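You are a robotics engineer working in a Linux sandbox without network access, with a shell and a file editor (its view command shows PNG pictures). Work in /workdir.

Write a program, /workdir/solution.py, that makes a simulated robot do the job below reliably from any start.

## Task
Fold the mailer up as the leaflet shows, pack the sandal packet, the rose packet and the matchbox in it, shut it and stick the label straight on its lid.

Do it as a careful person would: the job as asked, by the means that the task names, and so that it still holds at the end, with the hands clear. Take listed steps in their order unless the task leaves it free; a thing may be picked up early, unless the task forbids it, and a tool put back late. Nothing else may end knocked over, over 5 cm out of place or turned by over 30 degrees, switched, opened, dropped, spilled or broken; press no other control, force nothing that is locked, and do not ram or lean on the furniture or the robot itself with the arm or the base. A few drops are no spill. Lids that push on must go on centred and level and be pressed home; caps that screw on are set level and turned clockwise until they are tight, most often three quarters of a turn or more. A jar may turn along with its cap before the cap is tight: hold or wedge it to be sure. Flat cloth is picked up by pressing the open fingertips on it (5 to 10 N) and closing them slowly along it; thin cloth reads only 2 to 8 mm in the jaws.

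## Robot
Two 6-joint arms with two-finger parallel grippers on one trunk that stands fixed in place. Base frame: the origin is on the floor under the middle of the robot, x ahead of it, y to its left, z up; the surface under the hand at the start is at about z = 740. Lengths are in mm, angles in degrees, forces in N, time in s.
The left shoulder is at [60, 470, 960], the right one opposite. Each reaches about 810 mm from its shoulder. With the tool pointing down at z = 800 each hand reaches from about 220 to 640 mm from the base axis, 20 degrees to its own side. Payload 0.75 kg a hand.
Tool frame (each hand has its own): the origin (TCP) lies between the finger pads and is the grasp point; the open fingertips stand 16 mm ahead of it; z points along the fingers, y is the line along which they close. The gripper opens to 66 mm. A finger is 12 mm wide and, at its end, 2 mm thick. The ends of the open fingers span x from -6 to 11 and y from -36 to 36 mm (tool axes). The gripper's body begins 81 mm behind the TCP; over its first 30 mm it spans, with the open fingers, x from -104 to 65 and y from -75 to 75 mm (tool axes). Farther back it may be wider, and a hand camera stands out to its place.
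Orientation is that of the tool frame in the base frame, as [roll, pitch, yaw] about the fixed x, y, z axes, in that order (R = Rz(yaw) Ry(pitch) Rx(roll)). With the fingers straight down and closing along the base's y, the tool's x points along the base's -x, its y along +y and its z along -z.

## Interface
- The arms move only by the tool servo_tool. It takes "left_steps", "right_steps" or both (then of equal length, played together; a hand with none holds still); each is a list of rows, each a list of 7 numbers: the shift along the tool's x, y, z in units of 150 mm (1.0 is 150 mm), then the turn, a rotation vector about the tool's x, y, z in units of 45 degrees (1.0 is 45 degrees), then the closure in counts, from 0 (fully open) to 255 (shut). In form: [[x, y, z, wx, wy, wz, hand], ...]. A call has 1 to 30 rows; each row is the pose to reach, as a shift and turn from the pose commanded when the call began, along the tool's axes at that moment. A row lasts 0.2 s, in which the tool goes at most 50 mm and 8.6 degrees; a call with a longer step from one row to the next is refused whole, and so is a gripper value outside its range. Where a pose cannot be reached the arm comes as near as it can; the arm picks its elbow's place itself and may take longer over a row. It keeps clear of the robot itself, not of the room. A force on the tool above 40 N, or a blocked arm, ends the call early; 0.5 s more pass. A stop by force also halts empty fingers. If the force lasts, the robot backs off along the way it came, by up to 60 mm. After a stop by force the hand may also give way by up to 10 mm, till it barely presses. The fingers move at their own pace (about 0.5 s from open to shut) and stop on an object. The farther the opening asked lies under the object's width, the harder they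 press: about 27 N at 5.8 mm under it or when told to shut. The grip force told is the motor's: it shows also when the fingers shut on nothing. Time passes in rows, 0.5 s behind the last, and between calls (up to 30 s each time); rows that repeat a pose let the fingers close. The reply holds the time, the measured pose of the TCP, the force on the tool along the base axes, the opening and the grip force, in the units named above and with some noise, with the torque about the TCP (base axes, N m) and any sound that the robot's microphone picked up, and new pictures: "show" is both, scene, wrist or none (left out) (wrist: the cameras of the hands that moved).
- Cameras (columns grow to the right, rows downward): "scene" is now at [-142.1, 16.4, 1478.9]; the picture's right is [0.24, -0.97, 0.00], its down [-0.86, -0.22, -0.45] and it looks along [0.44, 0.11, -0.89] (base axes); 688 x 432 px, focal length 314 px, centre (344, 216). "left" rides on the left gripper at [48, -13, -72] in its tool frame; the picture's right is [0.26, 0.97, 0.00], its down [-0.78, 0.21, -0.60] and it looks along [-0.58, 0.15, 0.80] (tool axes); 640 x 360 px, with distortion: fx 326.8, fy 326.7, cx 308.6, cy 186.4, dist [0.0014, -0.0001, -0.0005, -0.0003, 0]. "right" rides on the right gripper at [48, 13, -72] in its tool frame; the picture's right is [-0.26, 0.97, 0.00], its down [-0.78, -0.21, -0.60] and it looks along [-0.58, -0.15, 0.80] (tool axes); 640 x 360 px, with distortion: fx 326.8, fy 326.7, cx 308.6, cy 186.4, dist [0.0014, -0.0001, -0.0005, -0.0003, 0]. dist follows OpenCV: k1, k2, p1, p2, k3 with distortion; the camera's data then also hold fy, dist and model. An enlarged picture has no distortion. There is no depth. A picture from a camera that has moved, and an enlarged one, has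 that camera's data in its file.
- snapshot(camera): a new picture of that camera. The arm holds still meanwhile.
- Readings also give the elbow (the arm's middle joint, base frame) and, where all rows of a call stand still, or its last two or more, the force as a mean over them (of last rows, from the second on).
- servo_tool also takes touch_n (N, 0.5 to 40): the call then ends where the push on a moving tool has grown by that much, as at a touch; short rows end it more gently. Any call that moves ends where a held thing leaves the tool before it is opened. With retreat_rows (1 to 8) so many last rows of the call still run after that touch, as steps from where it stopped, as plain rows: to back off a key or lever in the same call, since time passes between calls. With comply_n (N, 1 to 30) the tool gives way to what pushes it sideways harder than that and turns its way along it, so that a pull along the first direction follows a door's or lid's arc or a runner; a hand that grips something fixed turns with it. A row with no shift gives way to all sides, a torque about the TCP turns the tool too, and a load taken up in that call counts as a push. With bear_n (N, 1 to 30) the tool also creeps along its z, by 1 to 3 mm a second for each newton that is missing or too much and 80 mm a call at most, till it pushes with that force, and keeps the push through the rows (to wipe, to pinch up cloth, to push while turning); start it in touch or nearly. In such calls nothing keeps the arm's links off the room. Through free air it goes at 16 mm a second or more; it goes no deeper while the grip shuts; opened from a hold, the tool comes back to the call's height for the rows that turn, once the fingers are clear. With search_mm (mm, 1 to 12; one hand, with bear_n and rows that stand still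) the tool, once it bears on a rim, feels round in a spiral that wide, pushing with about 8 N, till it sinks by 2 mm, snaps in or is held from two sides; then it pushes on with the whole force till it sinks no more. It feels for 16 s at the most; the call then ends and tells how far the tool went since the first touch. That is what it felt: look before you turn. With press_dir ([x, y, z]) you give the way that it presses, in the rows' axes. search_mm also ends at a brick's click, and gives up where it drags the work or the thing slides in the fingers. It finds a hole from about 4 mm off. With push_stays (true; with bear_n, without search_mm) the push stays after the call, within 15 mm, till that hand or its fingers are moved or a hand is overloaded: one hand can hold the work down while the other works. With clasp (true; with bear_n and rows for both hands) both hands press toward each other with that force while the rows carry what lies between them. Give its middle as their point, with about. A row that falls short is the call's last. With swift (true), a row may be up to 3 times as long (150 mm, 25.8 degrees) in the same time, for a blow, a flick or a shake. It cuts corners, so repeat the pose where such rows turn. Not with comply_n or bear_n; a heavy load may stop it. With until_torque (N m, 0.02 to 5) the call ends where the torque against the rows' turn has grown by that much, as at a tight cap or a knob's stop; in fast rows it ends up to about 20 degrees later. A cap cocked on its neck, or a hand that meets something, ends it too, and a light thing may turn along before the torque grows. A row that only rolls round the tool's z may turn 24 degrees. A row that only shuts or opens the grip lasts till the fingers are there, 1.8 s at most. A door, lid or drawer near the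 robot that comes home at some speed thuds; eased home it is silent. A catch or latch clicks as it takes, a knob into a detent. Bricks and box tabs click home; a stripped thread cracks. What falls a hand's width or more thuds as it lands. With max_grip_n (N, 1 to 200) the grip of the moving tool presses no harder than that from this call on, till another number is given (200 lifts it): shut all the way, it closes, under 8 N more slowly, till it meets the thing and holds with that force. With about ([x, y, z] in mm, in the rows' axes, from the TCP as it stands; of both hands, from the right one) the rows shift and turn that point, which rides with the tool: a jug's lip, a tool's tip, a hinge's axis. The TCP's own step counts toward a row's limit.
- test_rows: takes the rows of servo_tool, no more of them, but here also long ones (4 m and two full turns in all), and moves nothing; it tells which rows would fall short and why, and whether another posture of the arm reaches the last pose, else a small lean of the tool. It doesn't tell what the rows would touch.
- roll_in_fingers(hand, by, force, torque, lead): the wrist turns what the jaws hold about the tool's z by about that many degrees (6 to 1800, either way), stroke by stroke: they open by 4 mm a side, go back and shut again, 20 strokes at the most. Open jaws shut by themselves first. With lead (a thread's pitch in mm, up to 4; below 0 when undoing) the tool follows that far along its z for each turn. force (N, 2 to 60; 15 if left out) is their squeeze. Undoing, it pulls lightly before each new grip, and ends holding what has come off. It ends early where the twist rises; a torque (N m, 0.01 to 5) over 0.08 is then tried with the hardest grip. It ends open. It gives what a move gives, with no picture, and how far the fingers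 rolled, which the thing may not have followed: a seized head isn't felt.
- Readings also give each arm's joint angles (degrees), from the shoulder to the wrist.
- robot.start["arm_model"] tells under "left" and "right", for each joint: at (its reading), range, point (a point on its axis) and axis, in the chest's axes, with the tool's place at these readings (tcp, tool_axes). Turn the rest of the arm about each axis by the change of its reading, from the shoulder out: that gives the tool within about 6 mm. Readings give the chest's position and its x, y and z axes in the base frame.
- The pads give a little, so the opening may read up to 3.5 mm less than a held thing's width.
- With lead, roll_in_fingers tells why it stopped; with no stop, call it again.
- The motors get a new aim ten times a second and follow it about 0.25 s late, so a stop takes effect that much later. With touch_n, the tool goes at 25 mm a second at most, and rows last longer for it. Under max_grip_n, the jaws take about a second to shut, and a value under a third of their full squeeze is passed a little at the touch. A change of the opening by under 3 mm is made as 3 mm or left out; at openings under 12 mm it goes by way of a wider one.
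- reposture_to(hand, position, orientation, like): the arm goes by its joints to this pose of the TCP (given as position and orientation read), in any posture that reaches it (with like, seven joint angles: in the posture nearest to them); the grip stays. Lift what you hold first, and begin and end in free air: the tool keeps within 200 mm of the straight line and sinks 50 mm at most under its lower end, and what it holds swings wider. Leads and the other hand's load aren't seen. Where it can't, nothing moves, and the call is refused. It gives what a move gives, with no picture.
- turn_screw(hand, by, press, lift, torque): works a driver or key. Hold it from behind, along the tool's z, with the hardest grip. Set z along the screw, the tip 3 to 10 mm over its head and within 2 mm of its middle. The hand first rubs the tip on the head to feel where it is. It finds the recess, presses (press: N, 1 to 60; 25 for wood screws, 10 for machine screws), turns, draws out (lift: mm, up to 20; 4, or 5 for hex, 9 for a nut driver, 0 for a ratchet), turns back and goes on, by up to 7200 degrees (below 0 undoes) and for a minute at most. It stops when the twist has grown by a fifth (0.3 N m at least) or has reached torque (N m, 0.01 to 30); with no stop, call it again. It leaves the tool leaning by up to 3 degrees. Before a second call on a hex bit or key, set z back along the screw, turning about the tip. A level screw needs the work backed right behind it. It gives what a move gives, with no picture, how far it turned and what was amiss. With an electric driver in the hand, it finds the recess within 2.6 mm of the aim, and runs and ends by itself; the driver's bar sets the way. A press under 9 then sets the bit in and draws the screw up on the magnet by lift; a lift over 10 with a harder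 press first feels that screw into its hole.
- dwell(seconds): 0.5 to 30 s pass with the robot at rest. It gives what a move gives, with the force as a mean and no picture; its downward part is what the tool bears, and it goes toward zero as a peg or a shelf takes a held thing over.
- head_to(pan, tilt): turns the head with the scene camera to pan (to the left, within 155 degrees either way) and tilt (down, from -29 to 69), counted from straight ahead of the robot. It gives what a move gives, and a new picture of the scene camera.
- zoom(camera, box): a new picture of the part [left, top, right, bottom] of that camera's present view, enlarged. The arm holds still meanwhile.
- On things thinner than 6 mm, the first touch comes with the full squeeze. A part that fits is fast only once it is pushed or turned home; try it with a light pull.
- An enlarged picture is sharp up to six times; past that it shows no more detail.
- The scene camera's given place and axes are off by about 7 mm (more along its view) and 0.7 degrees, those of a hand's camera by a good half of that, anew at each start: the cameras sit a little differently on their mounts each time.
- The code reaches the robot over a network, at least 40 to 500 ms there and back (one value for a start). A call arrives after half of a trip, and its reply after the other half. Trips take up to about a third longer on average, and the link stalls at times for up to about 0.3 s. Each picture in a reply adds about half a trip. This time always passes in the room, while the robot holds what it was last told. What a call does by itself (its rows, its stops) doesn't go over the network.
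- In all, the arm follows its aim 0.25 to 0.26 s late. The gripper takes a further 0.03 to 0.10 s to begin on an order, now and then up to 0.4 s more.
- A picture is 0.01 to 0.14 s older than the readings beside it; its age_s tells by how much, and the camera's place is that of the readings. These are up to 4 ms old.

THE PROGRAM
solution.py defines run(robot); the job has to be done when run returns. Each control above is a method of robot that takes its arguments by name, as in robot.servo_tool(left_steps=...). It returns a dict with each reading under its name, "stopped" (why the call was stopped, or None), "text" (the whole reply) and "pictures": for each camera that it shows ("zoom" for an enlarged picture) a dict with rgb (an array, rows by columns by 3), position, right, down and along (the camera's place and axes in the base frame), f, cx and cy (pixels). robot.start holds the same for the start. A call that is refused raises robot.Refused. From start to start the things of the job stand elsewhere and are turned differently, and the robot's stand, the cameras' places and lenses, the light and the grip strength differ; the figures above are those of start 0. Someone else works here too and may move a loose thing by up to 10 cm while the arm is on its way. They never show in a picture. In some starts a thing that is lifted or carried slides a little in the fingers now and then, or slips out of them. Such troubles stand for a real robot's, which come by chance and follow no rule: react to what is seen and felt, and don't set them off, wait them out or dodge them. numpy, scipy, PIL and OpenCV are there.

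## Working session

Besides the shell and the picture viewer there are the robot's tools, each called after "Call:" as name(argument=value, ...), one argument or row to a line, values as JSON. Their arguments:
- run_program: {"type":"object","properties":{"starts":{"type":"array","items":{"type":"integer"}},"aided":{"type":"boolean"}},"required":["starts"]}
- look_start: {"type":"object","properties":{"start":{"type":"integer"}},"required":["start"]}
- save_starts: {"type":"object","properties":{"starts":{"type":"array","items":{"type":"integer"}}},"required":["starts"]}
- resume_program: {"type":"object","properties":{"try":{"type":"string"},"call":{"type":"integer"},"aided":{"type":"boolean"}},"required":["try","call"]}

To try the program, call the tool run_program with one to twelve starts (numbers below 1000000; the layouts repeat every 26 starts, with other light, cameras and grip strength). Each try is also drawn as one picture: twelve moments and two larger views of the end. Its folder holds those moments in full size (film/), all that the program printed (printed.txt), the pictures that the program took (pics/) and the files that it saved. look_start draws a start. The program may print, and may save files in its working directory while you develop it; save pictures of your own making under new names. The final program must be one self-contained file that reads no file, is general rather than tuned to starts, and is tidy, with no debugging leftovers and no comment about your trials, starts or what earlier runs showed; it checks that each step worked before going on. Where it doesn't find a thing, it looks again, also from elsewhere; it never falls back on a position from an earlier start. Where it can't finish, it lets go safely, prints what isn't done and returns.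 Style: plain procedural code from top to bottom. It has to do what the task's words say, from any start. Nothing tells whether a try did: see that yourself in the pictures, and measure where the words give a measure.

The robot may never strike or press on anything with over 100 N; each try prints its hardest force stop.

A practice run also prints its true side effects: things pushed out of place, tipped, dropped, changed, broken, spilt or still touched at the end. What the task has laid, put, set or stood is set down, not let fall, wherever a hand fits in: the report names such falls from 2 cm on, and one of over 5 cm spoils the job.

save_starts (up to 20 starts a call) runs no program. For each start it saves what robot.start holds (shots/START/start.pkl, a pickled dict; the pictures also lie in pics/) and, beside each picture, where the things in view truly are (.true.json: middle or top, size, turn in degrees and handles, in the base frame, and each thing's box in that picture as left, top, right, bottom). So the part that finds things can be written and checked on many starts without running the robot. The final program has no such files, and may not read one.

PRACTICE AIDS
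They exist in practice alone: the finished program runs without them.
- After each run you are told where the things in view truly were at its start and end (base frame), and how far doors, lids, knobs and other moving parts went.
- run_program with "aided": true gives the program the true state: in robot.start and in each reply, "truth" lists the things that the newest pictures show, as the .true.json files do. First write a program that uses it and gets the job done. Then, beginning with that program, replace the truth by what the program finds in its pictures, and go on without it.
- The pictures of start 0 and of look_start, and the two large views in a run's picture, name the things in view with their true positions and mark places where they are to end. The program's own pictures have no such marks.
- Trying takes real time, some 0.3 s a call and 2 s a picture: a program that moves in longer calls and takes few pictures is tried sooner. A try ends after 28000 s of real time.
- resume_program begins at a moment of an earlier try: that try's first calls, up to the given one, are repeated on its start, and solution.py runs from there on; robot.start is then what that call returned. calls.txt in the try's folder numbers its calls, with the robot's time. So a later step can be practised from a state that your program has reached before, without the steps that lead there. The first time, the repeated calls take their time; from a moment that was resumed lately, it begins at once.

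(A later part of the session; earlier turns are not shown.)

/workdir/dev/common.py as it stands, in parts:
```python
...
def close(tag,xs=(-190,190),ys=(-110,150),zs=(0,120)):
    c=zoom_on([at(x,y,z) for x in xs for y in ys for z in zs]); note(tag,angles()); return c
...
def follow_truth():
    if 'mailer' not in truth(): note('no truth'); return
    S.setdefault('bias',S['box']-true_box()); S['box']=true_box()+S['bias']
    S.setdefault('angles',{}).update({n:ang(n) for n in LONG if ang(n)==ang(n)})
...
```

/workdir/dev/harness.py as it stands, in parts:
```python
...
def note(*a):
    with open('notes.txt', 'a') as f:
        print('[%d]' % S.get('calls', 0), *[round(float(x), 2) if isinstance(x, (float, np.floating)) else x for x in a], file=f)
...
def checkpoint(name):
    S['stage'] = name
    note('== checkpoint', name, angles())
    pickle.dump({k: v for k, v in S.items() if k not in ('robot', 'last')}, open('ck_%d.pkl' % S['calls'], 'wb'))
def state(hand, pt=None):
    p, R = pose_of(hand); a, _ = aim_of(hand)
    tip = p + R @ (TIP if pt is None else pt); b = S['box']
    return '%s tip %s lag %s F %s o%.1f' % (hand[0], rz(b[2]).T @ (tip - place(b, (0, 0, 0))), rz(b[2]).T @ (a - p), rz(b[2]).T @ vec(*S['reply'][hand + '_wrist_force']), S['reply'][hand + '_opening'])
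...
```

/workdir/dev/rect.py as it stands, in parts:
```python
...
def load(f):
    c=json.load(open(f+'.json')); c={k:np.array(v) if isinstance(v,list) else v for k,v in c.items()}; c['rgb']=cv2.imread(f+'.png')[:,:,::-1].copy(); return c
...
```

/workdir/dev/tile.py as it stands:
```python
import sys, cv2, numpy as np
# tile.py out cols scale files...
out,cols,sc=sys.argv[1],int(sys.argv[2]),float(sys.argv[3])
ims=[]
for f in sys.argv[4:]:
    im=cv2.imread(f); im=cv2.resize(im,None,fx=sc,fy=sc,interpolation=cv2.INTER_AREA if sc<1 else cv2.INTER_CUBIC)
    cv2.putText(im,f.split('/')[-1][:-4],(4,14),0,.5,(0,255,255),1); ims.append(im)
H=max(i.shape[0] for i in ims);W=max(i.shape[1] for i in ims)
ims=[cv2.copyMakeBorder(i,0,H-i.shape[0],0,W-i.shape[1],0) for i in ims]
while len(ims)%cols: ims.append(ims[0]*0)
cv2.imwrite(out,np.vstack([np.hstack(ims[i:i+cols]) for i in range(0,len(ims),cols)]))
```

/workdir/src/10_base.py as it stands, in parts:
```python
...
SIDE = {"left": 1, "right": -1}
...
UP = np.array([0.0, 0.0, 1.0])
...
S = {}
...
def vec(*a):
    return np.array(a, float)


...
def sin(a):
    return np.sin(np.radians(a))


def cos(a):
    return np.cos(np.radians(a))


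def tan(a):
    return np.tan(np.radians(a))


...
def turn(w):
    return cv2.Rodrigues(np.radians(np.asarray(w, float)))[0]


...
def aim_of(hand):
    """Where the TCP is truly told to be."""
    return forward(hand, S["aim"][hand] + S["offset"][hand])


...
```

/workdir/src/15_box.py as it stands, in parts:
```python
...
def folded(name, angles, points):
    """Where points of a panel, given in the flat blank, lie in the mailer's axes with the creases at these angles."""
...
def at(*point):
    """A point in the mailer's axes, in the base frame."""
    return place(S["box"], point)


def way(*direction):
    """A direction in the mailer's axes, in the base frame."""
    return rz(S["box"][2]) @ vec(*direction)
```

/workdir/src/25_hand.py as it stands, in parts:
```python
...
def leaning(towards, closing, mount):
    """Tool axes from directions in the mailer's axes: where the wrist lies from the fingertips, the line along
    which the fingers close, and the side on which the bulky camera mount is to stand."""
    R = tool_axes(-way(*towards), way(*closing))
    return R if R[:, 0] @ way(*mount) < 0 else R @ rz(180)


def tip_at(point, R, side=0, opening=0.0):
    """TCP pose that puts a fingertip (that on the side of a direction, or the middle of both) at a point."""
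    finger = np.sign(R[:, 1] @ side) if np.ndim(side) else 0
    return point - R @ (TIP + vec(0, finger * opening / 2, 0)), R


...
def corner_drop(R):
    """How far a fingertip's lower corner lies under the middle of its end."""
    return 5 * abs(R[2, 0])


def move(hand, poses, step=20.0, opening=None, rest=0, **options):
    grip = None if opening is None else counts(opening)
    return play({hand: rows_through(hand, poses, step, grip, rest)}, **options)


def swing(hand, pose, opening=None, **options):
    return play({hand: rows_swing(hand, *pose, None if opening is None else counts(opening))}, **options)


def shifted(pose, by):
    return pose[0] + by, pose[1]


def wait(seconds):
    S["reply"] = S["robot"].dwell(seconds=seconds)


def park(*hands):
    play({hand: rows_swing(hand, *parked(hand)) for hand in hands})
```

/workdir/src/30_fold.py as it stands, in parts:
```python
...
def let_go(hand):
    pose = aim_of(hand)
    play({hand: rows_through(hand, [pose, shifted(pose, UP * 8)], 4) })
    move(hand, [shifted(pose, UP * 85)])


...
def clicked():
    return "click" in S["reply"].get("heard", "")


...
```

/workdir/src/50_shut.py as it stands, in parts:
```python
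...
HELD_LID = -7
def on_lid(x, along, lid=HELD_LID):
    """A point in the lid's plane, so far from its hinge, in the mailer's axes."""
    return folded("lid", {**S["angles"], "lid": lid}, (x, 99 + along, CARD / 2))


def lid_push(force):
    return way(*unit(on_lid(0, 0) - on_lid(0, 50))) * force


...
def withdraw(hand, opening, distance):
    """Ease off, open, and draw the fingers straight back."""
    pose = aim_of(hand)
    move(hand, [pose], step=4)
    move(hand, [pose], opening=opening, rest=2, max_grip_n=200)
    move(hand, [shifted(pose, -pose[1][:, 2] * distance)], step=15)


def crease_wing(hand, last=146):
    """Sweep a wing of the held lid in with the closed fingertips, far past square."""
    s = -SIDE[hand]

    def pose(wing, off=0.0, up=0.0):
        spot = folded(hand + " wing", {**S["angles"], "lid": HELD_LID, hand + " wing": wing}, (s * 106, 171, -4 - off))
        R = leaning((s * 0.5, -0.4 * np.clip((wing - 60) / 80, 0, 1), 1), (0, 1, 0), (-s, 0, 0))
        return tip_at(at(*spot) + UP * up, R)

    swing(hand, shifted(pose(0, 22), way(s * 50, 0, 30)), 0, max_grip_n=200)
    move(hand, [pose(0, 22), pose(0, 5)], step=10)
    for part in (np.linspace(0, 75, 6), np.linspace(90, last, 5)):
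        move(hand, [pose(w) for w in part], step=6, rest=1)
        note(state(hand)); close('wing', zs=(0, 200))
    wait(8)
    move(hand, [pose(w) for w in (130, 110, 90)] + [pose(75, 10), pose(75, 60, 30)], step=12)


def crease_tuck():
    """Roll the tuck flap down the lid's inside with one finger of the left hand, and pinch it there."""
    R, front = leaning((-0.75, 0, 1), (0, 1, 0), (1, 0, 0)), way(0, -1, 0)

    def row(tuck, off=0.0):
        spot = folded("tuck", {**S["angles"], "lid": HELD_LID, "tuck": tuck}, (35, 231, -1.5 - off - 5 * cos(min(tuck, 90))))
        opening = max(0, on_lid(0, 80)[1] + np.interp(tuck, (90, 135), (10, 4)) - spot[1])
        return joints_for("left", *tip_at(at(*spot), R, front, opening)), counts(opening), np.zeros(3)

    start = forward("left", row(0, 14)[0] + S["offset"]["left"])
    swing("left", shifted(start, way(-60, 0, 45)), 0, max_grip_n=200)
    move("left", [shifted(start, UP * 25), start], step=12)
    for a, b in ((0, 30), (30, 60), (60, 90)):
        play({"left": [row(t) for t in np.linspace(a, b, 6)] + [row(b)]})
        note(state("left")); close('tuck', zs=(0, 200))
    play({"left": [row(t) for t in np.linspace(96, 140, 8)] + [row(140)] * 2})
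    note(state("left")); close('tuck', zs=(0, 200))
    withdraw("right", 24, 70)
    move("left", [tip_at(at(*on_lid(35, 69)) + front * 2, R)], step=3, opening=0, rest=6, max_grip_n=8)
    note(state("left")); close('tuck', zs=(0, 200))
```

```bash
cd /workdir && cat dev/harness.py dev/common.py dev/build.py dev/dry.py dev/last.sh dev/mk.py dev/load.py; for e in 8 16 17 18 19 21 22; do echo "--- e$e"; cat dev/e$e.py; done
```

```text
# ================= dev harness
import pickle, os, copy, time, traceback
np.set_printoptions(precision=1, suppress=True, linewidth=200)
LOG = []
def note(*a):
    with open('notes.txt', 'a') as f:
        print('[%d]' % S.get('calls', 0), *[round(float(x), 2) if isinstance(x, (float, np.floating)) else x for x in a], file=f)
SHORT = {'front wall':'F','back wall':'B','left front ear':'eLF','right front ear':'eRF','left back ear':'eLB','right back ear':'eRB','left outer wall':'oL','right outer wall':'oR','left wall top':'tL','right wall top':'tR','left inner wall':'iL','right inner wall':'iR','lid':'lid','tuck flap':'tuck','left lid wing':'wL','right lid wing':'wR'}
def truth(r=None):
    r = r or S.get('last') or S['reply']
    return {t['name']: t for t in r.get('truth', [])}
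def angles(r=None):
    T = truth(r); m = T.get('mailer')
    return (('%s y%d t%d ' % ([int(x) for x in m['centre']], m['yaw'], m['tilt'])) if m else '') + ' '.join('%s=%d' % (v, round(T['mailer ' + k]['now'])) for k, v in SHORT.items() if 'mailer ' + k in T)
class Spy:
    def __init__(s, robot): s.r = robot; s.start = robot.start; s.Refused = robot.Refused
    def __getattr__(s, name):
        f = getattr(s.r, name)
        def g(**k):
            try: r = f(**k)
            finally: S['calls'] = S.get('calls', 0) + 1
            S['last'] = r
            LOG.append(dict(n=S['calls'], name=name, args=k, stage=S.get('stage'), reply={a: b for a, b in r.items() if a != 'pictures'}, command=copy.deepcopy(S.get('command')), aim=copy.deepcopy(S.get('aim')), **{a: copy.deepcopy(S.get(a)) for a in ('push','grip','heading','box')}))
            if name == 'servo_tool':
                why = r['stopped'] or next((v for a, v in r.items() if 'out of reach' in a), None)
                if why and 'touch' not in why[:90]: note('  !!', why[:200])
                for a in r:
                    if 'sound' in a or 'heard' in a: note('  sound', a, r[a])
            return r
        return g
def checkpoint(name):
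    S['stage'] = name
    note('== checkpoint', name, angles())
    pickle.dump({k: v for k, v in S.items() if k not in ('robot', 'last')}, open('ck_%d.pkl' % S['calls'], 'wb'))
def state(hand, pt=None):
    p, R = pose_of(hand); a, _ = aim_of(hand)
    tip = p + R @ (TIP if pt is None else pt); b = S['box']
    return '%s tip %s lag %s F %s o%.1f' % (hand[0], rz(b[2]).T @ (tip - place(b, (0, 0, 0))), rz(b[2]).T @ (a - p), rz(b[2]).T @ vec(*S['reply'][hand + '_wrist_force']), S['reply'][hand + '_opening'])
def shot(tag='', wide=1.0):
    c = zoom_on(place(S['box'], [(x * wide, y * wide, z) for x in (-150, 150) for y in (-100, 130) for z in (0, 110)]))
    note('shot', tag, angles())
    return c
def run(robot):
    spy = Spy(robot)
    try:
        if RESUME:
            S.update(pickle.load(open(RESUME, 'rb'))); S['robot'] = spy; S['reply'] = robot.start if 'left_position' in robot.start else S['reply']
        else:
            begin(spy); S['calls'] = 0
        experiment()
    except Failed as e:
        note('FAILED', e); print('FAILED', e)
    except Exception:
        note(traceback.format_exc()); print(traceback.format_exc()[-600:])
    finally:
        pickle.dump(dict(log=LOG, S={k: v for k, v in S.items() if k not in ('robot', 'last')}), open('log.pkl', 'wb'))
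LONG={'front':'front wall','back':'back wall','tuck':'tuck flap','lid':'lid',**{h+' '+a:h+' '+b for h in HANDS for a,b in (('front ear','front ear'),('back ear','back ear'),('outer','outer wall'),('top','wall top'),('inner','inner wall'),('wing','lid wing'))}}
def ang(name):
    t=truth().get('mailer '+LONG[name]); return t['now'] if t else np.nan
def close(tag,xs=(-190,190),ys=(-110,150),zs=(0,120)):
    c=zoom_on([at(x,y,z) for x in xs for y in ys for z in zs]); note(tag,angles()); return c
def true_box():
    T=truth(); m=T['mailer']; x0=vec(m['centre'][0],m['centre'][1],m['yaw']); P=[(vec(0,0,0),vec(*m['centre']))]; A=[]
    for n,loc,ax in (('front wall',(0,-50.9,0),(-1,0,0)),('back wall',(0,50.9,0),(1,0,0)),('left outer wall',(-85.7,0,0),(0,1,0)),('right outer wall',(85.7,0,0),(0,-1,0))):
        t=T.get('mailer '+n)
        if t: P.append((vec(*loc),vec(*t['pivot']))); A.append((vec(*ax),vec(*t['axis'])))
    return least_squares(lambda x:np.concatenate([(place(x,a)-b)[:2] for a,b in P]+[(rz(x[2])@a-b)[:2]*100 for a,b in A]+[[x[2]-x0[2]]]),x0).x
def follow_truth():
    if 'mailer' not in truth(): note('no truth'); return
    S.setdefault('bias',S['box']-true_box()); S['box']=true_box()+S['bias']
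    S.setdefault('angles',{}).update({n:ang(n) for n in LONG if ang(n)==ang(n)})
def mf(p): return rz(S['box'][2]).T@(p-at(0,0,0))
def true_good(n):
    t=truth().get(n); 
    if not t: return None
    return vec(t['centre'][0],t['centre'][1],t['yaw'])+vec(*S['bias'][:2],0)
def goods_in_box():
    T=truth(); return {n[:4]:(mf(vec(*T[n]['centre']))+rz(S['box'][2]).T@vec(*S['bias'][:2],0)).round().tolist()+[round(wrap(T[n]['yaw']-S['box'][2],180)),T[n]['tilt']] for n in GOODS if n in T}
import sys,glob,os
# build.py exp.py [run call]
src=''.join(open(f).read() for f in sorted(glob.glob('/workdir/src/*.py')))
res=None
if len(sys.argv)>2:
    res=f'/workdir/runs/{sys.argv[2]}/ck_{sys.argv[3]}.pkl'; assert os.path.exists(res),res
open('/workdir/solution.py','w').write(src+open('/workdir/dev/harness.py').read()+open('/workdir/dev/common.py').read()+f'\nRESUME={res!r}\n'+open(sys.argv[1]).read())
compile(open('/workdir/solution.py').read(),'s','exec')
# dry.py : run the built solution.py against a perfect fake robot; report joint limits and clearances
import sys,pickle,builtins
src=open('/workdir/solution.py').read(); exec(src)
S.update(pickle.load(open(RESUME,'rb')))
if len(sys.argv)>1: S['box']=vec(*map(float,sys.argv[1:4])); S.pop('bias',None)
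def spheres(hand,q,grip):
    p,R=forward(hand,q+S['offset'][hand]); o=66*(1-grip/255); L=[]
    for s in (1,-1):
        for t in (0.25,.5,.75,1): L.append(('finger',(1,s*(o/2+8*t),16-70*t),2+14*t))
        for y in (20,55):
            for z in (-85,-110): L.append(('bar',(0,s*y,z),22))
    L+=[('d405',(-82,0,-100),28),('cam',(50,-13*SIDE[hand],-78),14)]+[('body',(0,0,z),33) for z in (-130,-170,-200)]
    return [(n,p+R@vec(*c),r) for n,c,r in L]
def boxdist(c,lo,hi): return np.linalg.norm(np.maximum(0,np.maximum(vec(*lo)-c,c-vec(*hi))))
seen=set()
def warn(key,*a):
    import inspect
    st=[f'{f.function}:{f.lineno-src.count(chr(10),0,src.index("RESUME=")) if f.lineno>src.count(chr(10),0,src.index("RESUME=")) else f.lineno}' for f in inspect.stack()[2:] if f.function not in('<module>','move','swing')]
    k=(key,tuple(st))
    if k not in seen: seen.add(k); print('<'.join(st),key,*a)
def play(rows,show='none',**o):
    rows=paced({h:led(h,p) for h,p in rows.items()}); n=max(len(r) for r in rows.values()); worst={}
    def bad(key,v,*a):
        if key not in worst or v<worst[key][0]: worst[key]=(round(float(v),1),*a)
    for k in range(n):
        for h,path in rows.items():
            r=path[min(k,len(path)-1)]; q=r['command']
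            a,b=forward(h,S['command'][h]),forward(h,q)
            if np.linalg.norm(a[0]-b[0])>49 or np.linalg.norm(turn_of(a[1].T@b[1]))>8.5: bad(h+' step',0,k)
            for name,v in r.items(): S[name][h]=v
            m=np.minimum(q-JOINT_LOW,JOINT_HIGH-q); m[2]=q[2]-20; m[4]=q[4]-6
            if m.min()<3: bad(h+' joint%d'%m.argmin(),m.min(),q.round(0))
        sp={h:spheres(h,S['aim'][h],S['grip'][h]) for h in HANDS}
        for n1,c1,r1 in sp['left']:
            for n2,c2,r2 in sp['right']:
                d=np.linalg.norm(c1-c2)-r1-r2
                if d<12: bad('hands',d,n1,n2)
        for h in rows:
            for n1,c,r in sp[h]:
                if n1!='finger' and c[2]-r<TABLE+10: bad(h+' table',c[2]-r-TABLE,n1)
                for nm,lo,hi in (('plate',(-200,-600,0),(190,600,830)),('pots',(255,-600,0),(405,-238,785)),('feeder',(340,170,0),(640,440,820)),('feeder2',(270,230,0),(640,440,820))):
                    d=boxdist(c,lo,hi)-r
                    if d<3: bad(h+' '+nm,d,n1)
                if S.get('watch') and n1!='finger':
                    loc=mf(c)
                    for nm in S['watch']:
                        P=folded(nm,S['angles'],[(x,y,.75) for x,y in PANELS[nm][3]]); nrm=unit(np.cross(P[1]-P[0],P[-1]-P[0])); u=unit(P[1]-P[0]); v=np.cross(nrm,u)
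                        e=-cv2.pointPolygonTest(np.c_[(P-P[0])@u,(P-P[0])@v].astype(np.float32),(float((loc-P[0])@u),float((loc-P[0])@v)),True)
                        d=np.hypot(max(e,0),(loc-P[0])@nrm)-r
                        if d<3: bad(h+' '+nm,d,n1)
    for k,v in worst.items(): warn(k,*v)
    fake()
def fake():
    r={'stopped':None}
    for h in HANDS:
        p,R=forward(h,S['aim'][h]); r.update({h+'_position':p,h+'_orientation':Rotation.from_matrix(R).as_euler('xyz',degrees=True),h+'_opening':66*(1-S['grip'][h]/255),h+'_grasp_force':9,h+'_wrist_force':[0,0,0]})
    S['reply']=r
for f in 'note close checkpoint follow_truth wait calibrate shot'.split(): globals()[f]=lambda *a,**k:None
def angles(r=None): return ''
def ang(n): return np.nan
S.setdefault('angles',{}); DRY=True
fake(); experiment(); print('dry run done')
#!/bin/bash
# last.sh [cols scale n kind] : print notes of the last run, tile its pictures into view/a.png
cd /workdir; R=$(ls -d runs/* | tail -1); cut -c1-220 $R/notes.txt | sed -E "${F:-}"
Z=$(ls $R/pics/*_${4:-zoom}.png 2>/dev/null | tail -${3:-12}); [ -n "$Z" ] && python3 dev/tile.py view/a.png ${1:-3} ${2:-0.7} $Z
import sys,pickle
# mk.py run call : make a checkpoint from the log (state after that call)
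run,n=sys.argv[1],int(sys.argv[2])
d=pickle.load(open(f'/workdir/runs/{run}/log.pkl','rb')); S=d['S']; L={e['n']:e for e in d['log']}
S['calls']=n
if n+1 in L:
    for k in ('command','aim','push','grip','heading','box'):
        if k in L[n+1]: S[k]=L[n+1][k]
pickle.dump(S,open(f'/workdir/runs/{run}/ck_{n}.pkl','wb'))
import glob,pickle,sys
for f in sorted(glob.glob('/workdir/src/*.py')): exec(open(f).read())
np.set_printoptions(precision=2,suppress=True,linewidth=200)
def note(*a): print(*a)
def loadlog(run):
    d=pickle.load(open(f'/workdir/runs/{run}/log.pkl','rb')); S.update(d['S']); return d['log']
def loadpic(run,name):
    import json
    f=f'/workdir/runs/{run}/pics/{name}'; c=json.load(open(f+'.json')); c['rgb']=cv2.imread(f+'.png')[:,:,::-1].copy(); return camera_of(c)
def jac(h,q):
    p,R=forward(h,q); J=np.zeros((6,6))
    for j in range(6):
        d=np.zeros(6); d[j]=.01; p2,R2=forward(h,q+d); J[:3,j]=(p2-p)/1000/np.radians(.01); J[3:,j]=turn_of(R2@R.T)/.01
    return J
--- e8
def experiment():
    S['angles'].update(front=16)
    drag('left',vec(350,-15,-90)); park('left'); close('dragged'); follow_truth(); note(S['box']); checkpoint('placed')
    pry('left',(-35,-99),(0,-1,0),48,(1,0,0),20); follow_truth()
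    pry('left',(-35,-99),(0,-1,0),48,(1,0,0),28,start=8,force=9,hold=3); follow_truth(); note(S['box']); checkpoint('front pried')
    swing('left',shifted(aim_of('left'),way(-60,0,40)))
    press_floor('right', 45, 22, (0.7, 0, 1), 36, 14)
    raise_front_wall(); let_go('right'); follow_truth(); checkpoint('grasped')
    crease_back_wall(); close('down', zs=(0, 200)); follow_truth(); checkpoint('rolled')
    S['angles'].update(front=80,back=75); S['watch']=['lid','tuck','left wing','right wing']
    press_floor('right', 45, -5, (0.7, -0.1, 1), 24, 14)
    crease_front_wall(); let_go('right'); park('right'); follow_truth(); checkpoint('walls')
    press_floor('left', -50, 0, (-0.7, -0.05, 1), 30, 14)
    fold_ears('right'); checkpoint('ears')
    pry('right',(185,-22),(1,0,0),47,(0,-1,0),28,force=8,hold=3); checkpoint('side pried')
    raise_side('right'); checkpoint('side up')
    roll_side('right'); park('right'); close('end', zs=(0, 200)); 
--- e16
def experiment():
    S['angles'].update(front=76,back=66); S['watch']=['lid','tuck','left wing','right wing']
    press_floor('right', 120, -8, (0.15, -0.05, 1), 60, 12)
    fold_ear('left','back'); fold_ear('left','front'); park('left'); close('ears'); let_go('right'); park('right'); close('ears'); follow_truth(); checkpoint('left ears')
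    press_floor('left', -120, -8, (-0.15, -0.05, 1), 60, 12)
    fold_ear('right','back'); fold_ear('right','front'); close('ears'); checkpoint('ears')
--- e17
def experiment():
    S['watch']=['lid','tuck','left wing','right wing']
    move('right',[shifted(aim_of('right'),way(70,-10,40))])
    ok=roll_side('right'); checkpoint('rolled')
    if not ok and 'DRY' not in globals(): note(click_side('right')); return
    move('right',[side_grasp('right',16)],opening=20,rest=2,max_grip_n=15)
    leave_ears('left')
    move('right',[side_grasp('right',16)],opening=0,rest=5,max_grip_n=15)
    park('left'); close('one side',zs=(0,200)); follow_truth(); checkpoint('one side')
    pry('left',(-185,-22),(-1,0,0),47,(0,-1,0),28,force=8,hold=3); checkpoint('side pried')
    raise_side('left'); checkpoint('side up')
    ok=roll_side('left'); checkpoint('rolled')
    if not ok: note(click_side('left'))
    for h in HANDS:
        move(h,[aim_of(h)],opening=24,rest=2,max_grip_n=200)
    for h in HANDS: move(h,[shifted(aim_of(h),way(0,-10,70))])
    park(*HANDS); close('two sides',zs=(0,200)); follow_truth(); checkpoint('two sides')
--- e18
def experiment():
    S['watch']=['lid','tuck','left wing','right wing','right inner']
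    S['angles'].update({'right outer':52,'right top':5,'right inner':10})
    park('left'); pinch_front_wall('right'); note(state('right')); close('pinched', zs=(0,200)); follow_truth(); checkpoint('pinched')
    stand_walls('left'); close('held', zs=(0, 200))
    move('right',[aim_of('right')],step=4,rest=1)
    move('right',[aim_of('right')],opening=24,rest=2,max_grip_n=200)
    move('right',[shifted(aim_of('right'),way(0,-15,80))],show='both')
    close('free', zs=(0,200)); wait(10); close('free', zs=(0,200)); follow_truth(); checkpoint('held')
--- e19
def experiment():
    S['watch']=['lid','tuck','left wing','right wing']; S['angles'].update(front=88,back=88)
    close('goods',xs=(-100,330),ys=(-110,280))
    P={n:true_good(n) for n in GOODS} if 'DRY' not in globals() else dict(zip(GOODS,(vec(479,-261,126),vec(578,-277,-85),vec(311,-288,-100))))
    for n in GOODS:
        if n=='matchbox': spread_packets()
        pack(n,P[n]); close(n); note(goods_in_box())
    move('right',[shifted(aim_of('right'),way(200,-10,20))],step=30); park('right'); close('packed',zs=(0,200)); follow_truth(); note(goods_in_box()); checkpoint('packed')
--- e21
def experiment():
    S['watch']=['lid','tuck','left wing','right wing']; S['angles'].update(front=89,back=89,lid=-7)
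    hold_lid(20,84,(0.65,0,1),(1,0,0),10); close('held',zs=(0,200)); follow_truth()
    crease_wing('left'); close('wing',zs=(0,200)); withdraw('right',30,90); follow_truth(); checkpoint('left wing')
    S['angles']['left wing']=87
    hold_lid(79,70,(1,0,0.35),(0,0,1),6); checkpoint('side hold')
    crease_tuck(); checkpoint('tuck')
    withdraw('right',24,90)
    move('left',[(*aim_of('left'),lid_push(8))],step=4,rest=1); S['angles']['tuck']=170
    crease_wing('right'); close('wing',zs=(0,200)); checkpoint('right wing')
    park('right'); withdraw('left',44,80); park('left'); close('creased',zs=(0,200)); follow_truth(); checkpoint('creased')
--- e22
def experiment():
    S['watch']=['lid','left wing','right wing']; S['angles'].update(front=89,back=89,lid=-7)
    hold_lid(62,55,(1,0,0.3),(0,0,1),10); checkpoint('side hold')
    crease_tuck(); wait(8); checkpoint('tuck')
    withdraw('left',44,80); park('left'); close('creased',zs=(0,200)); follow_truth(); checkpoint('creased')
```

```bash
cd /workdir && ls runs | tail -5 && tail -12 runs/050_start13/notes.txt | cut -c1-250 && ls runs/050_start13/ runs/050_start13/pics | head -50; python3 -c "
import pickle
d=pickle.load(open('runs/050_start13/log.pkl','rb'))
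for e in d['log'][::-1]:
    if e['reply'].get('truth'):
        for t in e['reply']['truth']: print(t)
        break
"
```

```text
046_start13
047_start13
048_start13
049_start13
050_start13
[308] tuck [353, -27, 741] y-95 t0 F=89 B=90 oR=89 tL=87 tR=87 iR=92 lid=-6 tuck=16 wL=87 wR=0
[309] l tip [ 30.2  65.  173.5] lag [ 4.9 -7.2 -2.6] F [11.7 15.1  2.3] o30.1
[310] tuck [353, -27, 741] y-95 t0 F=89 B=90 oR=89 tL=87 tR=87 iR=92 lid=-6 tuck=36 wL=87 wR=0
[311] l tip [ 31.1  60.6 162.7] lag [ 4.1 -7.2 -9. ] F [1.  4.1 6.7] o40.2
[312] tuck [353, -27, 741] y-95 t0 F=89 B=90 oR=89 tL=87 tR=87 iR=92 lid=-6 tuck=70 wL=87 wR=0
[313] l tip [ 39.5  48.8 128.9] lag [-4.4  4.5 -2.4] F [-3.9 -5.3  3.5] o26.6
[314] tuck [353, -27, 741] y-95 t0 F=89 B=91 oR=89 tL=87 tR=87 iR=92 lid=-7 tuck=139 wL=87 wR=0
[318] l tip [ 38.2  59.6 120.3] lag [-3.  -0.1 -3.1] F [-10.6 -11.1   2.8] o5.4
[319] tuck [365, -28, 741] y-95 t0 F=89 B=90 oR=89 tL=87 tR=87 iR=92 lid=2 tuck=172 wL=87 wR=0
[320] == checkpoint tuck [366, -28, 741] y-95 t0 F=90 B=90 oR=89 tL=87 tR=87 iR=92 lid=2 tuck=172 wL=87 wR=0
[325] creased [376, -26, 741] y-89 t0 F=90 B=90 oR=89 tR=87 iR=92 lid=-1 tuck=104 wL=87 wR=0
[325] == checkpoint creased [376, -26, 741] y-89 t0 F=90 B=90 oR=89 tR=87 iR=92 lid=-1 tuck=104 wL=87 wR=0
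runs/050_start13/:
calls.txt
ck_304.pkl
ck_320.pkl
ck_325.pkl
film
film.png
log.pkl
notes.txt
pics
printed.txt
solution.py

runs/050_start13/pics:
369_zoom.json
369_zoom.png
371_zoom.json
371_zoom.png
373_zoom.json
373_zoom.png
375_zoom.json
375_zoom.png
380_zoom.json
380_zoom.png
387_zoom.json
387_zoom.png
{'name': 'mailer', 'centre': [376.0, -26.0, 741.0], 'size': [171.0, 102.0, 2.0], 'yaw': -89.0, 'tilt': 0, 'foot_top_z': [740.0, 742.0]}
{'name': 'sandal packet', 'centre': [371.0, 23.0, 753.0], 'size': [38.0, 70.0, 22.0], 'yaw': -92.0, 'tilt': 0, 'foot_top_z': [742.0, 764.0]}
{'name': 'mailer inside', 'top': [380.0, -26.0, 742.0], 'size': [132.0, 76.0], 'yaw': -89.0}
{'name': 'rose packet', 'centre': [385.0, -77.0, 753.0], 'size': [38.0, 70.0, 22.0], 'yaw': -79.0, 'tilt': 0, 'foot_top_z': [742.0, 764.0]}
{'name': 'matchbox', 'centre': [377.0, -29.0, 750.0], 'size': [37.0, 56.0, 17.0], 'yaw': -87.0, 'tilt': 0, 'foot_top_z': [742.0, 759.0]}
{'name': 'label', 'centre': [575.0, 231.0, 815.0], 'size': [60.0, 80.0, 0.0], 'yaw': -82.0, 'tilt': 0, 'foot_top_z': [815.0, 816.0]}
{'name': 'mailer right lid wing', 'centre': [430.0, -120.0, 841.0], 'handles': [[430.0, -135.0, 852.0]], 'moves': 'turns', 'axis': [-0.03, 0.0, -1.0], 'pivot': [430.0, -103.0, 838.0], 'now': 0.1, 'shut_open': [90.0, 0.0]}
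{'name': 'mailer right wall top', 'centre': [377.0, -110.0, 789.0], 'moves': 'turns', 'axis': [-1.0, -0.01, 0.0], 'pivot': [377.0, -112.0, 789.0], 'now': 87.2, 'shut_open': [90.0, 0.0]}
{'name': 'mailer right outer wall', 'centre': [377.0, -112.0, 765.0], 'moves': 'turns', 'axis': [-1.0, -0.01, 0.0], 'pivot': [377.0, -112.0, 741.0], 'now': 89.4, 'shut_open': [90.0, 0.0]}
{'name': 'mailer right inner wall', 'centre': [377.0, -107.0, 766.0], 'handles': [[377.0, -106.0, 750.0]], 'moves': 'turns', 'axis': [-1.0, -0.01, 0.0], 'pivot': [377.0, -107.0, 789.0], 'now': 91.9, 'shut_open': [90.0, 0.0]}
{'name': 'mailer tuck flap', 'centre': [409.0, -26.0, 884.0], 'handles': [[397.0, -26.0, 881.0]], 'moves': 'turns', 'axis': [0.01, -1.0, 0.0], 'pivot': [430.0, -25.0, 889.0], 'now': 103.8, 'shut_open': [90.0, 0.0]}
{'name': 'mailer lid', 'centre': [429.0, -25.0, 839.0], 'moves': 'turns', 'axis': [0.01, -1.0, 0.0], 'pivot': [427.0, -25.0, 789.0], 'now': -1.0, 'shut_open': [90.0, 0.0]}
{'name': 'mailer back wall', 'centre': [427.0, -25.0, 765.0], 'moves': 'turns', 'axis': [0.01, -1.0, 0.0], 'pivot': [427.0, -25.0, 741.0], 'now': 89.5, 'shut_open': [90.0, 0.0]}
{'name': 'mailer front wall', 'centre': [325.0, -26.0, 765.0], 'moves': 'turns', 'axis': [-0.01, 1.0, 0.0], 'pivot': [325.0, -26.0, 741.0], 'now': 89.5, 'shut_open': [90.0, 0.0]}
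{'name': 'green pot', 'centre': [330.0, -360.0, 762.0], 'size': [44.0, 44.0, 44.0], 'yaw': -90.0, 'tilt': 0, 'foot_top_z': [740.0, 784.0]}
{'name': 'mailer left lid wing', 'centre': [410.0, 53.0, 841.0], 'handles': [[396.0, 54.0, 853.0]], 'moves': 'turns', 'axis': [0.03, 0.0, 1.0], 'pivot': [428.0, 52.0, 838.0], 'now': 87.0, 'shut_open': [90.0, 0.0]}
```

```bash
cd /workdir && dev/last.sh 3 0.7 6 >/dev/null
```

```text
(no output)
```

View /workdir/view/a.png

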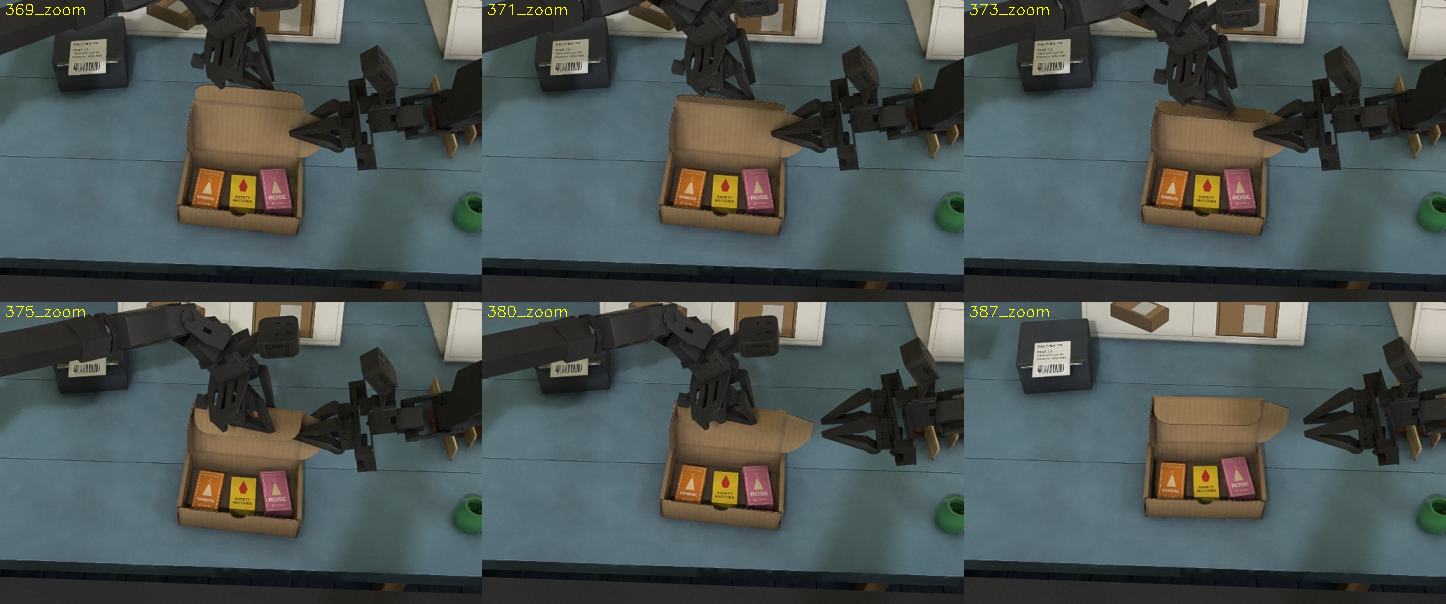

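```bash
cd /workdir && cat >> src/50_shut.py <<'EOF'


def lower_lid(hand):
    """Push the lid over from behind with the closed fingertips, and press it home."""
    s = -SIDE[hand]

    def pose(lid, off=0.0):
        spot = folded("lid", {**S["angles"], "lid": lid}, (0, 99 + 84, -1 - off))
        R = leaning((0.45 * s, 0.2 * cos(lid), 1), (0, 1, 0), (s, 0, 0))
        return tip_at(at(*spot) + UP * corner_drop(R) * sin(max(lid, 0)), R)

    swing(hand, shifted(pose(0, 25), way(s * 30, 0, 70)), 0, max_grip_n=200)
    move(hand, [pose(0, 25), pose(0, 4)], step=10)
    for a, b in ((0, 30), (30, 55), (55, 70), (70, 84)):
        move(hand, [pose(lid) for lid in np.linspace(a, b, 5)], step=5, rest=1)
        note(state(hand)); close('lid', zs=(0, 200))
    for force in (2, 6, 10, 15):
        move(hand, [(*pose(90), -UP * force)], step=3, rest=1)
        note(state(hand)); close('lid', zs=(0, 200))
        if clicked():
            break
    wait(5)
    let_go(hand)
EOF
cat > dev/e23.py <<'EOF'
def experiment():
    S['watch']=['lid','left wing','right wing']; close('start',zs=(0,200)); follow_truth()
    p,R=aim_of('left'); move('left',[(p,R,-UP*6)],step=4,rest=1)
    global HELD_LID; HELD_LID=2
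    crease_wing('right'); close('wing',zs=(0,200)); checkpoint('right wing')
    park('right'); withdraw('left',44,80); park('left'); close('creased',zs=(0,200)); follow_truth(); checkpoint('creased')
    S['watch']=[]
    lower_lid('right'); park('right'); close('shut',zs=(0,200)); follow_truth(); checkpoint('shut')
EOF
python3 dev/build.py dev/e23.py 050_start13 320 && python3 dev/dry.py
```

```text
crease_wing:1024<experiment:6 hands -6.7 d405 d405
crease_wing:1026<experiment:6 hands -6.5 d405 d405
crease_wing:1029<experiment:6 hands 1.4 d405 d405
dry run done
```

```bash
cd /workdir && sed -i 's/(0, 1, 0), (-s, 0, 0))\n        return tip_at(at(\*spot) + UP \* up/XX/' src/50_shut.py && python3 - <<'EOF'
s=open('/workdir/src/50_shut.py').read()
s=s.replace("0, 1), 1), (0, 1, 0), (-s, 0, 0))","0, 1), 1), (0, 1, 0), (1, 0, 0))")
open('/workdir/src/50_shut.py','w').write(s)
EOF
python3 dev/build.py dev/e23.py 050_start13 320 && python3 dev/dry.py
```

```text
dry run done
```

Call:
resume_program(
  try="050_start13",
  call=320,
  aided=true,
)

```text
start 13: the program ran to its end; ended at 903 s after 40 calls; force stops 0; side effects: none; picture: runs/051_start13/film.png
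truly, at the start (base frame, mm): mailer middle [345.0, -61.0, 741.0], turned -97.0 degrees; sandal packet middle [479.0, -261.0, 751.0], turned 126.0 degrees; mailer inside top [349.0, -62.0, 742.0], turned -97.0 degrees; rose packet middle [578.0, -277.0, 751.0], turned -85.0 degrees; matchbox middle [311.0, -288.0, 748.0], turned -100.0 degrees; label middle [575.0, 231.0, 815.0], turned -82.0 degrees; mailer right inner wall middle [326.0, -222.0, 741.0], turned to 0.0 degrees (shut 90.0, open 0.0); mailer right wall top middle [329.0, -197.0, 741.0], turned to -0.0 degrees (shut 90.0, open 0.0); mailer right outer wall middle [332.0, -170.0, 741.0], turned to -0.0 degrees (shut 90.0, open 0.0); mailer right back ear middle [405.0, -174.0, 741.0], turned to 0.0 degrees (shut 90.0, open 0.0); green pot middle [330.0, -360.0, 762.0], turned -90.0 degrees; mailer right front ear middle [260.0, -157.0, 741.0], turned to -0.0 degrees (shut 90.0, open 0.0); mailer right lid wing middle [483.0, -173.0, 741.0], turned to 0.0 degrees (shut 90.0, open 0.0); mailer back wall middle [419.0, -70.0, 741.0], turned to -0.0 degrees (shut 90.0, open 0.0); mailer front wall middle [271.0, -52.0, 741.0], turned to 0.0 degrees (shut 90.0, open 0.0); mailer left front ear middle [284.0, 52.0, 741.0], turned to -0.0 degrees (shut 90.0, open 0.0)
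truly, at the end (base frame, mm): mailer middle [291.0, -1.0, 741.0], turned -107.0 degrees; sandal packet middle [301.0, 47.0, 753.0], turned -110.0 degrees; mailer inside top [295.0, -2.0, 742.0], turned -107.0 degrees; rose packet middle [283.0, -52.0, 753.0], turned -98.0 degrees; matchbox middle [291.0, -4.0, 750.0], turned -106.0 degrees; label middle [575.0, 231.0, 815.0], turned -82.0 degrees; purple pot middle [330.0, -436.0, 762.0], turned -90.0 degrees; green pot middle [330.0, -360.0, 762.0], turned -90.0 degrees; red pot middle [330.0, -512.0, 762.0], turned -90.0 degrees; yellow pot middle [330.0, -588.0, 762.0], turned -90.0 degrees; short divider middle [515.0, -431.0, 761.0], turned 0.0 degrees; short divider middle [515.0, -395.0, 761.0], turned 0.0 degrees; long divider middle [515.0, -359.0, 761.0], turned 0.0 degrees; mailer right lid wing middle [287.0, -85.0, 834.0], turned to 75.3 degrees (shut 90.0, open 0.0); gift box middle [515.0, -590.0, 777.0], turned -90.0 degrees; mailer left lid wing middle [334.0, 68.0, 834.0], turned to 86.9 degrees (shut 90.0, open 0.0)
truly, parts that move: mailer right inner wall turns from 90 (shut) to 0 (open) degrees: 0 at the start, 0 to 91.9 on the way, 89.3 at the end; mailer right wall top turns from 90 (shut) to 0 (open) degrees: -0 at the start, -0 to 89.8 on the way, 89.8 at the end; mailer right outer wall turns from 90 (shut) to 0 (open) degrees: -0 at the start, -0 to 89.4 on the way, 89.4 at the end; mailer right back ear turns from 90 (shut) to 0 (open) degrees: 0 at the start, 0 to 0 on the way, 0 at the end; mailer right front ear turns from 90 (shut) to 0 (open) degrees: -0 at the start, -0 to 89.4 on the way, 89.4 at the end; mailer right lid wing turns from 90 (shut) to 0 (open) degrees: 0 at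 the start, 0 to 127.5 on the way, 75.3 at the end; mailer back wall turns from 90 (shut) to 0 (open) degrees: -0 at the start, -0 to 91.5 on the way, 89.2 at the end; mailer front wall turns from 90 (shut) to 0 (open) degrees: 0 at the start, 0 to 89.5 on the way, 89.5 at the end
```

```bash
cd /workdir && F='s/ oR=.*lid=/ lid=/' dev/last.sh 4 0.55 12
```

```text
[321] start [366, -28, 741] y-95 t0 B=90 eRF=89 lid=2 tuck=172 wL=87 wR=0
[325] r tip [ 96.1  27.7 119.1] lag [-6.3 -3.8  0.9] F [-3.8  8.1 -3. ] o0.0
[326] wing [366, -28, 741] y-95 t0 F=90 B=90 eRF=89 lid=6 tuck=172 wL=87 wR=57
[327] r tip [ 63.   28.  116.4] lag [-5.4  1.8  3.7] F [11.  -6.8  2.5] o0.0
[328] wing [367, -23, 743] y-95 t2 F=90 B=90 eRF=89 lid=4 tuck=172 wL=87 wR=128
[331] wing [368, -22, 742] y-95 t1 B=90 eRF=89 lid=3 tuck=172 wL=87 wR=75
[331] == checkpoint right wing [368, -22, 742] y-95 t1 B=90 eRF=89 lid=3 tuck=172 wL=87 wR=75
[337] creased [373, -26, 741] y-95 t0 tR=87 wR=75
[337] == checkpoint creased [373, -26, 741] y-95 t0 tR=87 wR=75
[340] r tip [  1.1  12.  120.8] lag [-1.1 -0.3  2.9] F [-12.2  10.1  -2. ] o0.0
[341] lid [343, -18, 741] y-103 t0 F=90 B=91 lid=7 tuck=104 wL=87 wR=75
[342] r tip [  1.9 -16.8  97.7] lag [-1.8  0.8  2.9] F [-11.1   8.4  -3.6] o0.0
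[343] lid [303, -6, 741] y-110 t0 B=92 lid=3 tuck=104 wL=87 wR=75
[344] r tip [  2.4 -26.3  82.2] lag [-2.4 -0.3 -0.5] F [-7.5  5.6 -1.2] o0.0
[345] lid [293, -1, 741] y-113 t0 B=91 lid=4 tuck=104 wL=87 wR=75
[346] r tip [ -4.2 -34.1  70.8] lag [ 4.   2.3 -8.7] F [-1.8  0.3 16. ] o0.0
[347] lid [295, 1, 741] y-113 t0 F=90 B=91 lid=14 tuck=104 wL=87 wR=75
[348] r tip [ -5.4 -30.1  69.6] lag [  5.   -2.1 -16. ] F [ 1.5 -0.1 23. ] o0.0
[349] lid [297, 1, 747] y-112 t7 F=90 B=90 lid=28 tuck=108 wL=87 wR=75
[350] r tip [ -4.8 -28.7  69.1] lag [  4.3  -3.5 -15.5] F [ 1.   0.6 25.8] o0.0
[351] lid [297, 1, 748] y-112 t8 F=90 B=90 lid=30 tuck=108 wL=87 wR=76
[352] r tip [ -3.9 -30.8  67.8] lag [  3.6  -1.5 -14.3] F [ 3.6 -3.  26.2] o0.0
[353] lid [294, 1, 748] y-110 t8 F=90 B=89 lid=30 tuck=108 wL=87 wR=77
[354] r tip [ -3.5 -30.5  67.6] lag [  3.2  -1.7 -14.1] F [ 0.4 -1.5 32. ] o0.0
[355] lid [294, 1, 748] y-110 t8 F=90 B=89 lid=31 tuck=108 wL=87 wR=78
[360] shut [291, -1, 741] y-107 t0 wL=87 wR=75
[360] == checkpoint shut [291, -1, 741] y-107 t0 wL=87 wR=75
```

View /workdir/view/a.png

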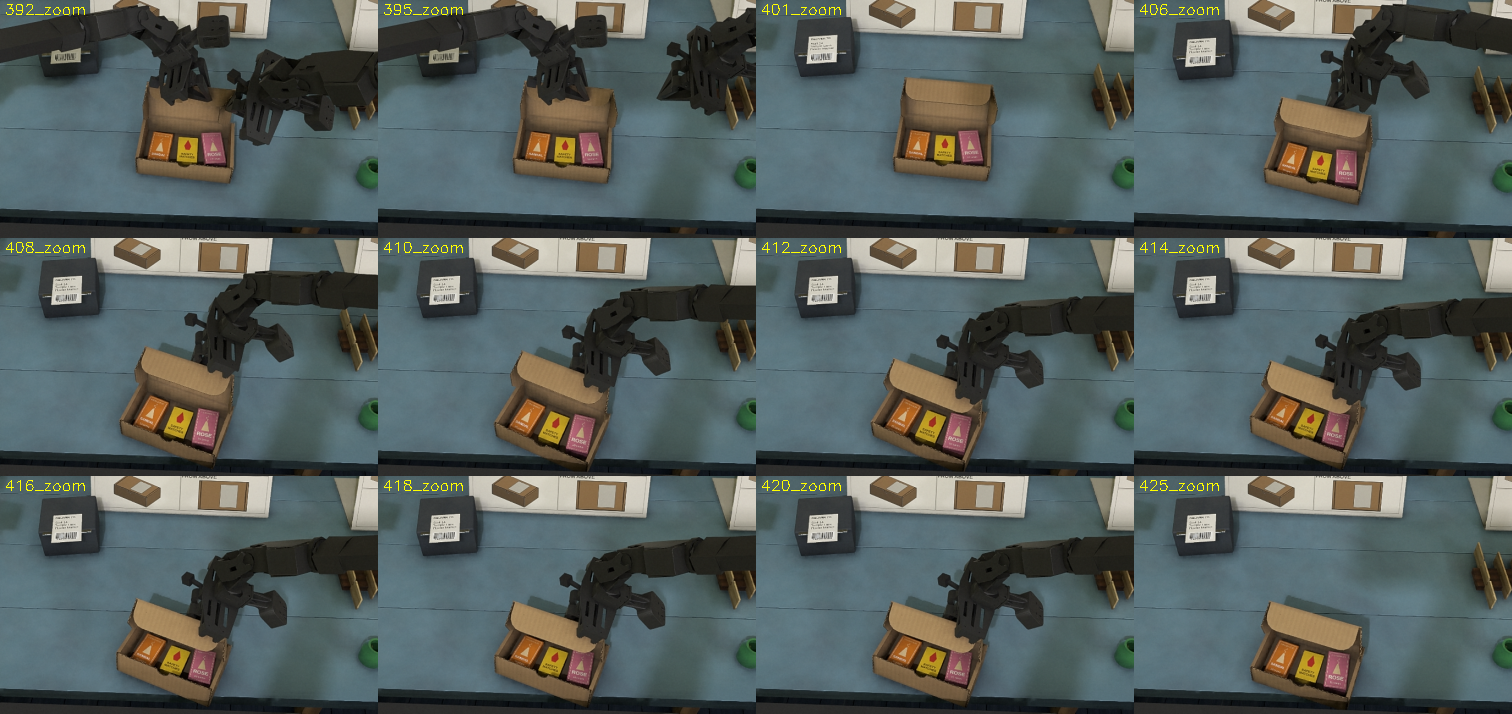

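```bash
cd /workdir
python3 - <<'EOF'
s=open('/workdir/src/50_shut.py').read()
i=s.index('def lower_lid'); s=s[:i]
s=s.replace("last=146","last=165")
s=s.replace('''    R, front = leaning((-0.75, 0, 1), (0, 1, 0), (1, 0, 0)), way(0, -1, 0)
''','''    R, front = turn(way(1, 0, 0) * HELD_LID) @ leaning((-0.75, 0, 1), (0, 1, 0), (1, 0, 0)), way(0, -1, 0)
''').replace("(35, 231,","(27, 231,").replace("on_lid(35, 69)","on_lid(27, 69)")
s+='''def lower_lid(hand):
    """Draw the lid over by its top edge with the flanks of the fingers, which presses the tray to the table
    meanwhile; then press it home with their tips."""
    def pose(lid, lift=0.0):
        R = leaning((0, -tan(np.interp(lid, (45, 85), (40, 15))), 1), (1, 0, 0), (0, 1, 0))
        if lid <= 45:
            spot, touch = folded("lid", {**S["angles"], "lid": lid}, (0, 199, -0.5)), vec(13, 0, -4)
        else:
            spot, touch = folded("lid", {**S["angles"], "lid": lid}, (0, 183, 0)), vec(7.6, 0, 16)
        return at(*spot) + UP * lift - R @ touch, R

    start = S["angles"]["lid"]
    swing(hand, pose(start, 70), 56, max_grip_n=200)
    move(hand, [pose(start, 10)], step=10, rest=1)
    move(hand, [pose(start), (*pose(start), -UP * 5)], step=3, rest=1)
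    note(state(hand)); close('lid', zs=(0, 200))
    for a, b in ((start, 20), (20, 45), (50, 62), (62, 72), (72, 84)):
        move(hand, [(*pose(lid), -UP * np.interp(lid, (15, 45), (5, 1))) for lid in np.linspace(a, b, 5)], step=5, rest=1)
        note(state(hand)); close('lid', zs=(0, 200))
    for force in (2, 6, 10, 15):
        move(hand, [(*pose(90), -UP * force)], step=3, rest=1)
        note(state(hand)); close('lid', zs=(0, 200))
        if clicked():
            break
    wait(5)
    let_go(hand)
'''
open('/workdir/src/50_shut.py','w').write(s)
EOF
cat > dev/e23.py <<'EOF'
def experiment():
    S['watch']=['lid','left wing','right wing']
    crease_tuck()
    move('left',[(*aim_of('left'),lid_push(8))],step=4,rest=1); close('pinched',zs=(0,200)); follow_truth(); checkpoint('tuck')
    crease_wing('right'); close('wing',zs=(0,200)); checkpoint('right wing')
    park('right'); withdraw('left',44,80); park('left'); close('creased',zs=(0,200)); follow_truth(); checkpoint('creased')
    S['watch']=[]
    lower_lid('right'); park('right'); close('shut',zs=(0,200)); follow_truth(); checkpoint('shut')
EOF
python3 dev/build.py dev/e23.py 050_start13 304 && python3 dev/dry.py
```

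```text
dry run done
```

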